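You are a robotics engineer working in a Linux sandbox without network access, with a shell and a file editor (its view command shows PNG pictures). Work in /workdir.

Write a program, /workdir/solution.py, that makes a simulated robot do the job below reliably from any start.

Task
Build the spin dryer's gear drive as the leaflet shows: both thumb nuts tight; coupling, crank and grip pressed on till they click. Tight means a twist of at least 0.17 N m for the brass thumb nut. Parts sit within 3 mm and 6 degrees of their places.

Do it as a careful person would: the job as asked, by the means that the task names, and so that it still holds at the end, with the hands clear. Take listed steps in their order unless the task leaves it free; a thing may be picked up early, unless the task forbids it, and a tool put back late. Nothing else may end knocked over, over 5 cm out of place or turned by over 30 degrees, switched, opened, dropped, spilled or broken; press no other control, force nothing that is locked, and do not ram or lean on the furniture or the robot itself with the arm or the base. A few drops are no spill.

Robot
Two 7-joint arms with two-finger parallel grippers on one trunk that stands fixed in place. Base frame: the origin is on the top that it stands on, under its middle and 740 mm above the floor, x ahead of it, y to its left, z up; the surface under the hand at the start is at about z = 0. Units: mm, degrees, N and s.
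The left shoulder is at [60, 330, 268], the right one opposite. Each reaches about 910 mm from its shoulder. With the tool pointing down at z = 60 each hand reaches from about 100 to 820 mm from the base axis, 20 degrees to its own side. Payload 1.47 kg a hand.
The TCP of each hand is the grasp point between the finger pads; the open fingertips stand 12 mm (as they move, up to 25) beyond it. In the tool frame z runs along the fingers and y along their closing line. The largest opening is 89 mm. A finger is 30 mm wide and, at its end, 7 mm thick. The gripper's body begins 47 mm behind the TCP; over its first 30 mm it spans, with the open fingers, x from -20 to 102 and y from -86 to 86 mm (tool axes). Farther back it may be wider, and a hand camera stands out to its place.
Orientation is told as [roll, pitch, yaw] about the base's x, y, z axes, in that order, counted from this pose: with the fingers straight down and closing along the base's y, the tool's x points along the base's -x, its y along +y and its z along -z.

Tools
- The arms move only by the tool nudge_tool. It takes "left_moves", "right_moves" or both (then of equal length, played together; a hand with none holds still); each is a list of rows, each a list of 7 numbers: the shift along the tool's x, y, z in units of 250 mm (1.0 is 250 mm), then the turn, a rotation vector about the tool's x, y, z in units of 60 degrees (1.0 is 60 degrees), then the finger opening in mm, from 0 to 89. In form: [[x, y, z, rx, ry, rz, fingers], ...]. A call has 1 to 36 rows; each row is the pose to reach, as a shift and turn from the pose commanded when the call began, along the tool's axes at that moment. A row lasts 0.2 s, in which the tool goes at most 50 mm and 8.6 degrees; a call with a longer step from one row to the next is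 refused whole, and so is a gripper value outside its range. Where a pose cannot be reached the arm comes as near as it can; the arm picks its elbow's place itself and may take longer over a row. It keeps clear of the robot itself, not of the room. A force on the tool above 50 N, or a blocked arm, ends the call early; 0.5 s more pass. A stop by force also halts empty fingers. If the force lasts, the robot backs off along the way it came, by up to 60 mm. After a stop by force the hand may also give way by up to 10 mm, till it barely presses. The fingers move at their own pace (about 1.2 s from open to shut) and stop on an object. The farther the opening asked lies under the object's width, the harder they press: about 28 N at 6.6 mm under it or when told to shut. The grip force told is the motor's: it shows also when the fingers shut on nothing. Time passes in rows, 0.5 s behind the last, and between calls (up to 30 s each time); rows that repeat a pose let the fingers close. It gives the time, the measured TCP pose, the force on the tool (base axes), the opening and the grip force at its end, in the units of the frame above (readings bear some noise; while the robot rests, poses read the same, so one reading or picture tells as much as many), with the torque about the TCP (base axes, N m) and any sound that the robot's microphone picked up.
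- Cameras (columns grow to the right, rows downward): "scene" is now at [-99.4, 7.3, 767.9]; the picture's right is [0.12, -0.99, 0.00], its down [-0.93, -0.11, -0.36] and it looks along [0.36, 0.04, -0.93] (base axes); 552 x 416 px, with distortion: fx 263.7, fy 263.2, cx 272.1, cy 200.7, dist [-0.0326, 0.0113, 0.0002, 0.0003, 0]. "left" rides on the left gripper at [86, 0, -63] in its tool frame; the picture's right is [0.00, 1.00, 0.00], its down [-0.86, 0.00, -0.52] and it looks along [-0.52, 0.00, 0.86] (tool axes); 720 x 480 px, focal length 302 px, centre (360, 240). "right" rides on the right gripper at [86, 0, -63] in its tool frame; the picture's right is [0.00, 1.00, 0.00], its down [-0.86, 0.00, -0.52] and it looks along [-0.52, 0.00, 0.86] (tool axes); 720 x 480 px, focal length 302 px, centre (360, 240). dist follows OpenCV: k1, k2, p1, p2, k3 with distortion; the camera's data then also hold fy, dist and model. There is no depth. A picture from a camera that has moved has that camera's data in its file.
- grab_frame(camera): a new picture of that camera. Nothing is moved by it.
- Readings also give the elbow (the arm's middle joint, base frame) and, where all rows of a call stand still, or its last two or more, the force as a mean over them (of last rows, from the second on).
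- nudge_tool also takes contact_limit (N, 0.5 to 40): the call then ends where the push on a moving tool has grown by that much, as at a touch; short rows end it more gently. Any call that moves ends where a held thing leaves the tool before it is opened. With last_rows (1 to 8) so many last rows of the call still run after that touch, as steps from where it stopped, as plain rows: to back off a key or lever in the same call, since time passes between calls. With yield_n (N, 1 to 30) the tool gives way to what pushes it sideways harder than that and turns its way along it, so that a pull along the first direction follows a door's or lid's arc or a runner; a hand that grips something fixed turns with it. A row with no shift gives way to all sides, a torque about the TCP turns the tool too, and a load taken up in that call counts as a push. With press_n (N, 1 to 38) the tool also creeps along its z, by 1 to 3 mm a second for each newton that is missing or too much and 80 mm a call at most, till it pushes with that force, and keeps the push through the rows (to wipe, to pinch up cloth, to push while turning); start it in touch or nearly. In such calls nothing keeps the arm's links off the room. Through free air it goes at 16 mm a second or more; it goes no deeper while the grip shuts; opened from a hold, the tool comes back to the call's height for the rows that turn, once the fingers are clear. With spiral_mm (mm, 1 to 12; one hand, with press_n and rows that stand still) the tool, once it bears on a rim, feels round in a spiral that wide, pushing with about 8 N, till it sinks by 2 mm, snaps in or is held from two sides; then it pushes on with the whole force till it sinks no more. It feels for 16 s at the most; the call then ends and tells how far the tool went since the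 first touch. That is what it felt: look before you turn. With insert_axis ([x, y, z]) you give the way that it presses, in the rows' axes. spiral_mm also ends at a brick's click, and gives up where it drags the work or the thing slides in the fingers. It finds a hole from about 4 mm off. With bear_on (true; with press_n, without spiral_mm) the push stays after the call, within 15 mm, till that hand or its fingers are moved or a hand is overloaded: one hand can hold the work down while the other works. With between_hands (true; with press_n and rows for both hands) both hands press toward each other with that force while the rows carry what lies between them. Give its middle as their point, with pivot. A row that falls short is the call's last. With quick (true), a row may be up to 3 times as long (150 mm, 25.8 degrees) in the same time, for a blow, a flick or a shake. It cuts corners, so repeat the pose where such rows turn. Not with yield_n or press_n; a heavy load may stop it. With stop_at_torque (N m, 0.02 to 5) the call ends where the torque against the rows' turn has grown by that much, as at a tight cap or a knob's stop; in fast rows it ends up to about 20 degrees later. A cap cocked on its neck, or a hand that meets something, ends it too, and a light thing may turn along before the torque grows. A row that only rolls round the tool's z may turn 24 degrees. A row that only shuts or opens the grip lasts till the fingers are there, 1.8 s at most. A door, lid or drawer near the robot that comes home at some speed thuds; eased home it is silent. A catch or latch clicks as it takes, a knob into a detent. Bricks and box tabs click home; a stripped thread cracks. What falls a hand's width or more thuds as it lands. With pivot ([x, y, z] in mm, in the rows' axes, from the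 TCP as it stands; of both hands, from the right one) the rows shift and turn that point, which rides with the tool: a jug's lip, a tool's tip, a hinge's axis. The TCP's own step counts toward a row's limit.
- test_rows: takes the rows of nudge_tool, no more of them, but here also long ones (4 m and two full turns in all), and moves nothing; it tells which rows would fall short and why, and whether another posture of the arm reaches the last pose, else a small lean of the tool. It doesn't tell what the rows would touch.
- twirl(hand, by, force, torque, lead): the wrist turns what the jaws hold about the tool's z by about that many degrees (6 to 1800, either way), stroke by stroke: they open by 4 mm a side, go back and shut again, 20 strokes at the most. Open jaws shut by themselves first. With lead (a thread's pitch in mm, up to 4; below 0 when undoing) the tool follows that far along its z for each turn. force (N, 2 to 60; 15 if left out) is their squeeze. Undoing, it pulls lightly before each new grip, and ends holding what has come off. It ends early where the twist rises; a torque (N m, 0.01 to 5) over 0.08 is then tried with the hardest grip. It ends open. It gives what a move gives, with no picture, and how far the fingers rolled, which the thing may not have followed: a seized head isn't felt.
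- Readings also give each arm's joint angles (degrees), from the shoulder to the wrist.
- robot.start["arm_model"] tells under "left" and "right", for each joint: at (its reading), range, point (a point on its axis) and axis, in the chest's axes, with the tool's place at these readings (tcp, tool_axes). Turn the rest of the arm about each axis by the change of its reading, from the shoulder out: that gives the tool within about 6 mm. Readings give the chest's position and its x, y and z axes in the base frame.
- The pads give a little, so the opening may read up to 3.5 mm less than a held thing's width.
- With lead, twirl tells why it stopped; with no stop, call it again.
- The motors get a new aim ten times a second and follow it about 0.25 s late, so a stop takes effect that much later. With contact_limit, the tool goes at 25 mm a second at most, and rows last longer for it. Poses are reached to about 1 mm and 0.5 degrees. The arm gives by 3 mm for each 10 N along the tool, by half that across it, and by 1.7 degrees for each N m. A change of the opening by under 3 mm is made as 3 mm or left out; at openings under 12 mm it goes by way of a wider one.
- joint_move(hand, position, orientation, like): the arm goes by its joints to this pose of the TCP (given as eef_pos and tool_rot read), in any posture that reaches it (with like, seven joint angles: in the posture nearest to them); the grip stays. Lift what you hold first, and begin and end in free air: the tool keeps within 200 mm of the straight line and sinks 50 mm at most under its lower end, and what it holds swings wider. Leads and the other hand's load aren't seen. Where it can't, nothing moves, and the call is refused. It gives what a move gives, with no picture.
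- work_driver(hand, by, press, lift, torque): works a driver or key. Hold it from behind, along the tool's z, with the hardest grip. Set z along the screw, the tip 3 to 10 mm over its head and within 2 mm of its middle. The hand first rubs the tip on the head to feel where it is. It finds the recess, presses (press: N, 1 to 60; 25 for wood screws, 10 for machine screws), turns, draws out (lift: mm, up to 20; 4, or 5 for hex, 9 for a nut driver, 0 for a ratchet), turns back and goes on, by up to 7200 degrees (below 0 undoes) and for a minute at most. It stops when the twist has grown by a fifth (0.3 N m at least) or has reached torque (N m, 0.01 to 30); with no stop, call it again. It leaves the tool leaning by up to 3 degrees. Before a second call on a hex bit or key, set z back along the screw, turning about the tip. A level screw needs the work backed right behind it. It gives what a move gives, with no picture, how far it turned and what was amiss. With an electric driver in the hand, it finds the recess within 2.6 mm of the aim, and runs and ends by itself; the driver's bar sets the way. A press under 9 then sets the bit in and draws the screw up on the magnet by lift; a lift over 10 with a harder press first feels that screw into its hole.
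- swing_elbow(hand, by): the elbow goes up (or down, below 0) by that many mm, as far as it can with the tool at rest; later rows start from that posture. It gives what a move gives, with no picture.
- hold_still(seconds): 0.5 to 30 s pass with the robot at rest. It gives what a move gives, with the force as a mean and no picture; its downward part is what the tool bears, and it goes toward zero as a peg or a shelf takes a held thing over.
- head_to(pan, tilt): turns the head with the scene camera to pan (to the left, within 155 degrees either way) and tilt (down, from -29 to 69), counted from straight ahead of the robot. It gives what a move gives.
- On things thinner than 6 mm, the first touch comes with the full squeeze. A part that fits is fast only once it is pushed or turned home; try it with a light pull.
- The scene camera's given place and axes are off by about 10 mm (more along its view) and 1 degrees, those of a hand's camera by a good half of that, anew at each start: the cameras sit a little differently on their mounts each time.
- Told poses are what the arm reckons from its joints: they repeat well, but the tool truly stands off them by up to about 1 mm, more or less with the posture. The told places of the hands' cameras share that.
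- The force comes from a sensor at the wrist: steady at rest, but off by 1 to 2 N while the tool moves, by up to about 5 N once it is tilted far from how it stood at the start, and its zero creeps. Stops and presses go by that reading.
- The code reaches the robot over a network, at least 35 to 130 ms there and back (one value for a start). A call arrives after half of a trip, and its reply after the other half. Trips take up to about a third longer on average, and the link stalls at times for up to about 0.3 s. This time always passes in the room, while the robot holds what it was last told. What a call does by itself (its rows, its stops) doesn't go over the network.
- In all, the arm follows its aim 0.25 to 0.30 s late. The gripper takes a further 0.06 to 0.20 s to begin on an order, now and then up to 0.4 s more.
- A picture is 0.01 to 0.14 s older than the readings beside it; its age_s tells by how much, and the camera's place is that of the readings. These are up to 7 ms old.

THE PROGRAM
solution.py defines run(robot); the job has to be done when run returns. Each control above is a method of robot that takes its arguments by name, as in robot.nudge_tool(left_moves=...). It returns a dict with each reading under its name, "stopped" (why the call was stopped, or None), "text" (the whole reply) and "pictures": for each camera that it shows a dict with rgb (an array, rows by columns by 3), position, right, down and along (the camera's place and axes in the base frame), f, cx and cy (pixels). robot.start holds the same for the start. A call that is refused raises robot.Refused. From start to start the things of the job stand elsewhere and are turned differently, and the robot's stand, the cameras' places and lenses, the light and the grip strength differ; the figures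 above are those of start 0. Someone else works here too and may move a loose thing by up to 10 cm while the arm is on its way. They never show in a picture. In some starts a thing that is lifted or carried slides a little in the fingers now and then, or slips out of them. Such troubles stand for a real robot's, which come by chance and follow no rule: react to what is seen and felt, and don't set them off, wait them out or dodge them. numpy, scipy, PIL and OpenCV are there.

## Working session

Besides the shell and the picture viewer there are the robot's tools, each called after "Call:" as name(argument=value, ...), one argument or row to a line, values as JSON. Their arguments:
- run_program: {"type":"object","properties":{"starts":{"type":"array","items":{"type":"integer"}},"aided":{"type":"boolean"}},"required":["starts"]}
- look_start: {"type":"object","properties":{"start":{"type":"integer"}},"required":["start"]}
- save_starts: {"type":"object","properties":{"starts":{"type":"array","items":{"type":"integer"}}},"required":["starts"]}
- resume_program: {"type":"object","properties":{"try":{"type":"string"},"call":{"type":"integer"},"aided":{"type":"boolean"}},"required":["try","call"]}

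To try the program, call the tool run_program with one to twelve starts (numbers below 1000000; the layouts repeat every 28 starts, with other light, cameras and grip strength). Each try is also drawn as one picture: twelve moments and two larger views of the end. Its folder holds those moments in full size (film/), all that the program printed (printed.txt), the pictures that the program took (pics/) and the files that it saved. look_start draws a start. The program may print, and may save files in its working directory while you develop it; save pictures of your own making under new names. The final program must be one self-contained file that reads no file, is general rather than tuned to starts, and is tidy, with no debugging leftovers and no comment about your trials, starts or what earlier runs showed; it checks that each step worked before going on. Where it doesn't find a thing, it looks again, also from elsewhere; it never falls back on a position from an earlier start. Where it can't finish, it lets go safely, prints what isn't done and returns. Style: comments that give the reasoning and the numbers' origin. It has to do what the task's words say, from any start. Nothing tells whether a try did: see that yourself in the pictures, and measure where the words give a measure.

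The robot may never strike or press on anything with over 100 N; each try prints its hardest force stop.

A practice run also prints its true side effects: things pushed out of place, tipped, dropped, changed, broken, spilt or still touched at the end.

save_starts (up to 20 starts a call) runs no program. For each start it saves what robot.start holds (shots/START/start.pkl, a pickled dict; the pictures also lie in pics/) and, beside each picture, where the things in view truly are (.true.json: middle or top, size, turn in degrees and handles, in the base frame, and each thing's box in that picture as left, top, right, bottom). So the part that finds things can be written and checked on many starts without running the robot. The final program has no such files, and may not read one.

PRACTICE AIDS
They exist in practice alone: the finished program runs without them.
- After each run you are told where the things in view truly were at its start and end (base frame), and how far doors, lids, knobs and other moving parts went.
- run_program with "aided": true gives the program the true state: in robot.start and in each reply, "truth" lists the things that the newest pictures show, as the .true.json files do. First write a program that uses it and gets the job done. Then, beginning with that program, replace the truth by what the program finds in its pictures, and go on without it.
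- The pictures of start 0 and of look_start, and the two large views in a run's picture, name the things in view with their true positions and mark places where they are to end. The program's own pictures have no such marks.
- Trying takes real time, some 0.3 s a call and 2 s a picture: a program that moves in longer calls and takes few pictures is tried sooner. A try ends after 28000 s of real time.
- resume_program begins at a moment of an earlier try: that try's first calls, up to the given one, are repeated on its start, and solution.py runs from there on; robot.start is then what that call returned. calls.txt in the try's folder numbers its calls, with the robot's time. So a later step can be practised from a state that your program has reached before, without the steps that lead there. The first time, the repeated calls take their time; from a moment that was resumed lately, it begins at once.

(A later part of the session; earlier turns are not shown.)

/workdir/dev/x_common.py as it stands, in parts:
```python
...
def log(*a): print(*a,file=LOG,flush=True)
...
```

Call:
run_program(
  starts=[0,1,2,3],
  aided=true,
)

```text
start 0: the program ran to its end; ended at 834 s after 395 calls; force stops 0; side effects: none; picture: runs/020_start0/film.png
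truly, at the start (base frame, mm): red pinion middle [354.0, 391.0, 28.0], turned 146.0 degrees; white double gear middle [301.0, 190.0, 16.0], turned 124.0 degrees; black spacer middle [138.0, 193.0, 7.0], turned 121.0 degrees; yellow crank gear middle [235.0, 384.0, 31.0], turned 52.0 degrees; silver bridge plate middle [215.0, -46.0, 18.0], turned -96.0 degrees; brass thumb nut middle [138.0, 134.0, 7.0], turned -155.0 degrees; brass thumb nut middle [102.0, 18.0, 7.0], turned 108.0 degrees; green coupling middle [327.0, 48.0, 8.0], turned -68.0 degrees; grey crank middle [37.0, 119.0, 11.0], turned 80.0 degrees; black crank grip middle [281.0, -231.0, 11.0], turned -77.0 degrees; gear drive leaflet middle [499.0, 139.0, 133.0], turned -85.0 degrees; yellow spares bin middle [489.0, 737.0, 35.0], turned -93.0 degrees; bridge rest middle [214.0, -48.0, 7.0], turned -96.0 degrees; yellow spares bin middle [269.0, 751.0, 35.0], turned -88.0 degrees
truly, at the end (base frame, mm): white double gear middle [209.0, 185.0, 28.0], turned 15.0 degrees; yellow crank gear middle [210.0, 222.0, 54.0], turned 173.0 degrees; silver bridge plate middle [209.0, 192.0, 48.0], turned -91.0 degrees; brass thumb nut middle [211.0, 280.0, 59.0], turned -20.0 degrees; brass thumb nut middle [208.0, 104.0, 58.0], turned 123.0 degrees; green coupling middle [209.0, 152.0, 67.0], turned -78.0 degrees; grey crank middle [271.0, 37.0, 19.0], turned -110.0 degrees; black crank grip middle [281.0, -231.0, 11.0], turned -77.0 degrees; bridge rest middle [211.0, -49.0, 7.0], turned -93.0 degrees; gear drive leaflet middle [499.0, 139.0, 133.0], turned -85.0 degrees
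the right arm did not get there: stopped (right hand): the held thing left the tool; the commanded pose is now the measured one
the grey crank slipped out of the fingers
no hand can get at the grey crank
no hand can get at the grey crank
no hand can get at the grey crank
no hand can get at the grey crank
no hand can get at the grey crank
no hand can get at the grey crank
no hand can get at the grey crank
no hand can get at the grey crank
Traceback (most recent call last):
  File "solution.py", line 1712, in build
    self.advance(part)
    ~~~~~~~~~~~~^^^^^^
  File "solution.py", line 1692, in advance
    return self.pick(part, fit_side, enough)
           ~~~~~~~~~^^^^^^^^^^^^^^^^^^^^^^^^
  File "solution.py", line 1492, in pick
    raise Trouble(f"no hand can get at the {part.kind.name}")
<run_path>.Trouble: no hand can get at the grey crank

During handling of the above exception, another exception occurred:

Traceback (most recent call last):
  File "solution.py", line 1836, in run
    try: b.build()
         ~~~~~~~^^
  File "solution.py", line 1715, in build
    self.recover()
    ~~~~~~~~~~~~^^
  File "solution.py", line 1833, in recover
    if s.troubles>8: raise RuntimeError('too many troubles')
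                     ^^^^^^^^^^^^^^^^^^^^^^^^^^^^^^^^^^^^^^^
RuntimeError: too many troubles

done: 8 cpu 89 trust [0.96 0.92]

start 1: the program ran to its end; ended at 162 s after 63 calls; force stops 0; side effects: none; picture: runs/020_start1/film.png
truly, at the start (base frame, mm): red pinion middle [210.0, 21.0, 28.0], turned 56.0 degrees; white double gear middle [392.0, -36.0, 16.0], turned -170.0 degrees; black spacer middle [493.0, -64.0, 7.0], turned -14.0 degrees; yellow crank gear middle [209.0, -224.0, 31.0], turned -54.0 degrees; silver bridge plate middle [458.0, -390.0, 18.0], turned -115.0 degrees; brass thumb nut middle [223.0, -70.0, 7.0], turned -159.0 degrees; brass thumb nut middle [402.0, -582.0, 7.0], turned -51.0 degrees; green coupling middle [308.0, -539.0, 8.0], turned 175.0 degrees; grey crank middle [223.0, -392.0, 11.0], turned 142.0 degrees; black crank grip middle [245.0, -672.0, 11.0], turned -25.0 degrees; yellow spares bin middle [366.0, 294.0, 35.0], turned -84.0 degrees; yellow spares bin middle [586.0, 296.0, 35.0], turned -89.0 degrees; gear drive leaflet middle [646.0, -358.0, 133.0], turned -86.0 degrees
truly, at the end (base frame, mm): red pinion middle [210.0, 21.0, 28.0], turned 56.0 degrees; white double gear middle [392.0, -36.0, 16.0], turned -170.0 degrees; black spacer middle [493.0, -64.0, 7.0], turned -14.0 degrees; yellow crank gear middle [209.0, -224.0, 31.0], turned -54.0 degrees; silver bridge plate middle [458.0, -390.0, 18.0], turned -115.0 degrees; brass thumb nut middle [223.0, -70.0, 7.0], turned -159.0 degrees; brass thumb nut middle [402.0, -582.0, 7.0], turned -51.0 degrees; green coupling middle [308.0, -539.0, 8.0], turned 175.0 degrees; grey crank middle [223.0, -392.0, 11.0], turned 142.0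 degrees; black crank grip middle [245.0, -672.0, 11.0], turned -25.0 degrees; bridge rest middle [457.0, -393.0, 7.0], turned -115.0 degrees; yellow spares bin middle [366.0, 294.0, 35.0], turned -84.0 degrees; gear drive leaflet middle [646.0, -358.0, 133.0], turned -86.0 degrees; yellow spares bin middle [656.0, -802.0, 35.0], turned -86.0 degrees
Traceback (most recent call last):
  File "solution.py", line 1836, in run
    try: b.build()
         ~~~~~~~^^
  File "solution.py", line 1708, in build
    self.survey()
    ~~~~~~~~~~~^^
  File "solution.py", line 1172, in survey
    self.search(views)
    ~~~~~~~~~~~^^^^^^^
  File "solution.py", line 1829, in search
    log('SEARCH'); super().search(views); log('  found',' '.join(p.key+str(p.pose[:2,3].round())+('' if tilt(p.pose)<5 else 't%.0f'%tilt(p.pose)) for p in [s.base]+s.parts if p.pose is not None and not p.placed))
                   ~~~~~~~~~~~~~~^^^^^^^
  File "solution.py", line 1130, in search
    raise Trouble("not found: " + ", ".join(p.kind.name for p in left))
<run_path>.Trouble: not found: grey crank

done: 0 cpu 62 trust [0.92 0.92]

start 2: the program ran to its end; ended at 945 s after 435 calls; force stops 0; side effects: none; picture: runs/020_start2/film.png
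truly, at the start (base frame, mm): white double gear middle [398.0, -92.0, 16.0], turned 24.0 degrees; black spacer middle [399.0, -8.0, 7.0], turned -98.0 degrees; yellow crank gear middle [235.0, 43.0, 31.0], turned 91.0 degrees; silver bridge plate middle [289.0, -434.0, 18.0], turned -93.0 degrees; brass thumb nut middle [360.0, -279.0, 7.0], turned 177.0 degrees; brass thumb nut middle [332.0, -189.0, 7.0], turned 67.0 degrees; green coupling middle [211.0, -325.0, 8.0], turned -1.0 degrees; grey crank middle [96.0, -83.0, 11.0], turned -78.0 degrees; black crank grip middle [170.0, -147.0, 11.0], turned 3.0 degrees; gear drive leaflet middle [576.0, -123.0, 133.0], turned -96.0 degrees; bridge rest middle [289.0, -436.0, 7.0], turned -93.0 degrees
truly, at the end (base frame, mm): white double gear middle [254.0, -177.0, 28.0], turned -18.0 degrees; yellow crank gear middle [259.0, -140.0, 54.0], turned -95.0 degrees; silver bridge plate middle [255.0, -171.0, 48.0], turned -97.0 degrees; brass thumb nut middle [244.0, -258.0, 58.0], turned -154.0 degrees; brass thumb nut middle [266.0, -83.0, 58.0], turned 146.0 degrees; green coupling middle [250.0, -210.0, 67.0], turned 136.0 degrees; grey crank middle [265.0, -109.0, 92.0], turned -101.0 degrees; black crank grip middle [271.0, -78.0, 103.0], turned -132.0 degrees; gear drive leaflet middle [576.0, -123.0, 133.0], turned -96.0 degrees; yellow spares bin middle [594.0, 340.0, 35.0], turned -99.0 degrees; bridge rest middle [289.0, -436.0, 7.0], turned -93.0 degrees
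done: 10 cpu 79 trust [0.93 0.92]

start 3: the program ran to its end; ended at 1282 s after 593 calls; force stops 0; side effects: none; picture: runs/020_start3/film.png
truly, at the start (base frame, mm): red pinion middle [104.0, -87.0, 28.0], turned -59.0 degrees; white double gear middle [179.0, 375.0, 16.0], turned -85.0 degrees; black spacer middle [170.0, 32.0, 7.0], turned 162.0 degrees; yellow crank gear middle [173.0, 263.0, 31.0], turned 106.0 degrees; silver bridge plate middle [310.0, -170.0, 18.0], turned -73.0 degrees; brass thumb nut middle [347.0, 98.0, 7.0], turned 168.0 degrees; brass thumb nut middle [245.0, -263.0, 7.0], turned 166.0 degrees; green coupling middle [116.0, 6.0, 8.0], turned 25.0 degrees; grey crank middle [187.0, -111.0, 11.0], turned -50.0 degrees; black crank grip middle [314.0, -323.0, 11.0], turned -93.0 degrees; yellow spares bin middle [377.0, -507.0, 35.0], turned -87.0 degrees; yellow spares bin middle [592.0, -455.0, 35.0], turned -81.0 degrees; gear drive leaflet middle [550.0, 77.0, 133.0], turned -76.0 degrees; bridge rest middle [311.0, -173.0, 7.0], turned -73.0 degrees
truly, at the end (base frame, mm): red pinion middle [241.0, 9.0, 40.0], turned -23.0 degrees; white double gear middle [236.0, 42.0, 28.0], turned 20.0 degrees; yellow crank gear middle [231.0, 78.0, 54.0], turned -175.0 degrees; silver bridge plate middle [235.0, 49.0, 48.0], turned -82.0 degrees; brass thumb nut middle [222.0, 135.0, 58.0], turned -155.0 degrees; brass thumb nut middle [248.0, -39.0, 58.0], turned -172.0 degrees; green coupling middle [246.0, -11.0, 63.0], turned 22.0 degrees; grey crank middle [187.0, -111.0, 11.0], turned -50.0 degrees; black crank grip middle [314.0, -323.0, 11.0], turned -93.0 degrees; gear drive leaflet middle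 [550.0, 77.0, 133.0], turned -76.0 degrees; yellow spares bin middle [203.0, 610.0, 35.0], turned -79.0 degrees
the left arm finds no free way
the silver bridge plate sits too high
the green coupling is not on its pin
the green coupling is not where it was
not found: green coupling
not found: green coupling
Traceback (most recent call last):
  File "solution.py", line 1836, in run
    try: b.build()
         ~~~~~~~^^
  File "solution.py", line 1712, in build
    self.advance(part)
    ~~~~~~~~~~~~^^^^^^
  File "solution.py", line 1688, in advance
    return self.search([self.study(one) for one in self.arms.values()
           ~~~~~~~~~~~^^^^^^^^^^^^^^^^^^^^^^^^^^^^^^^^^^^^^^^^^^^^^^^
  File "solution.py", line 1828, in search
    if s.searches>4: raise RuntimeError('too many searches')
                     ^^^^^^^^^^^^^^^^^^^^^^^^^^^^^^^^^^^^^^^
RuntimeError: too many searches

done: 7 cpu 139 trust [0.94 0.97]
```

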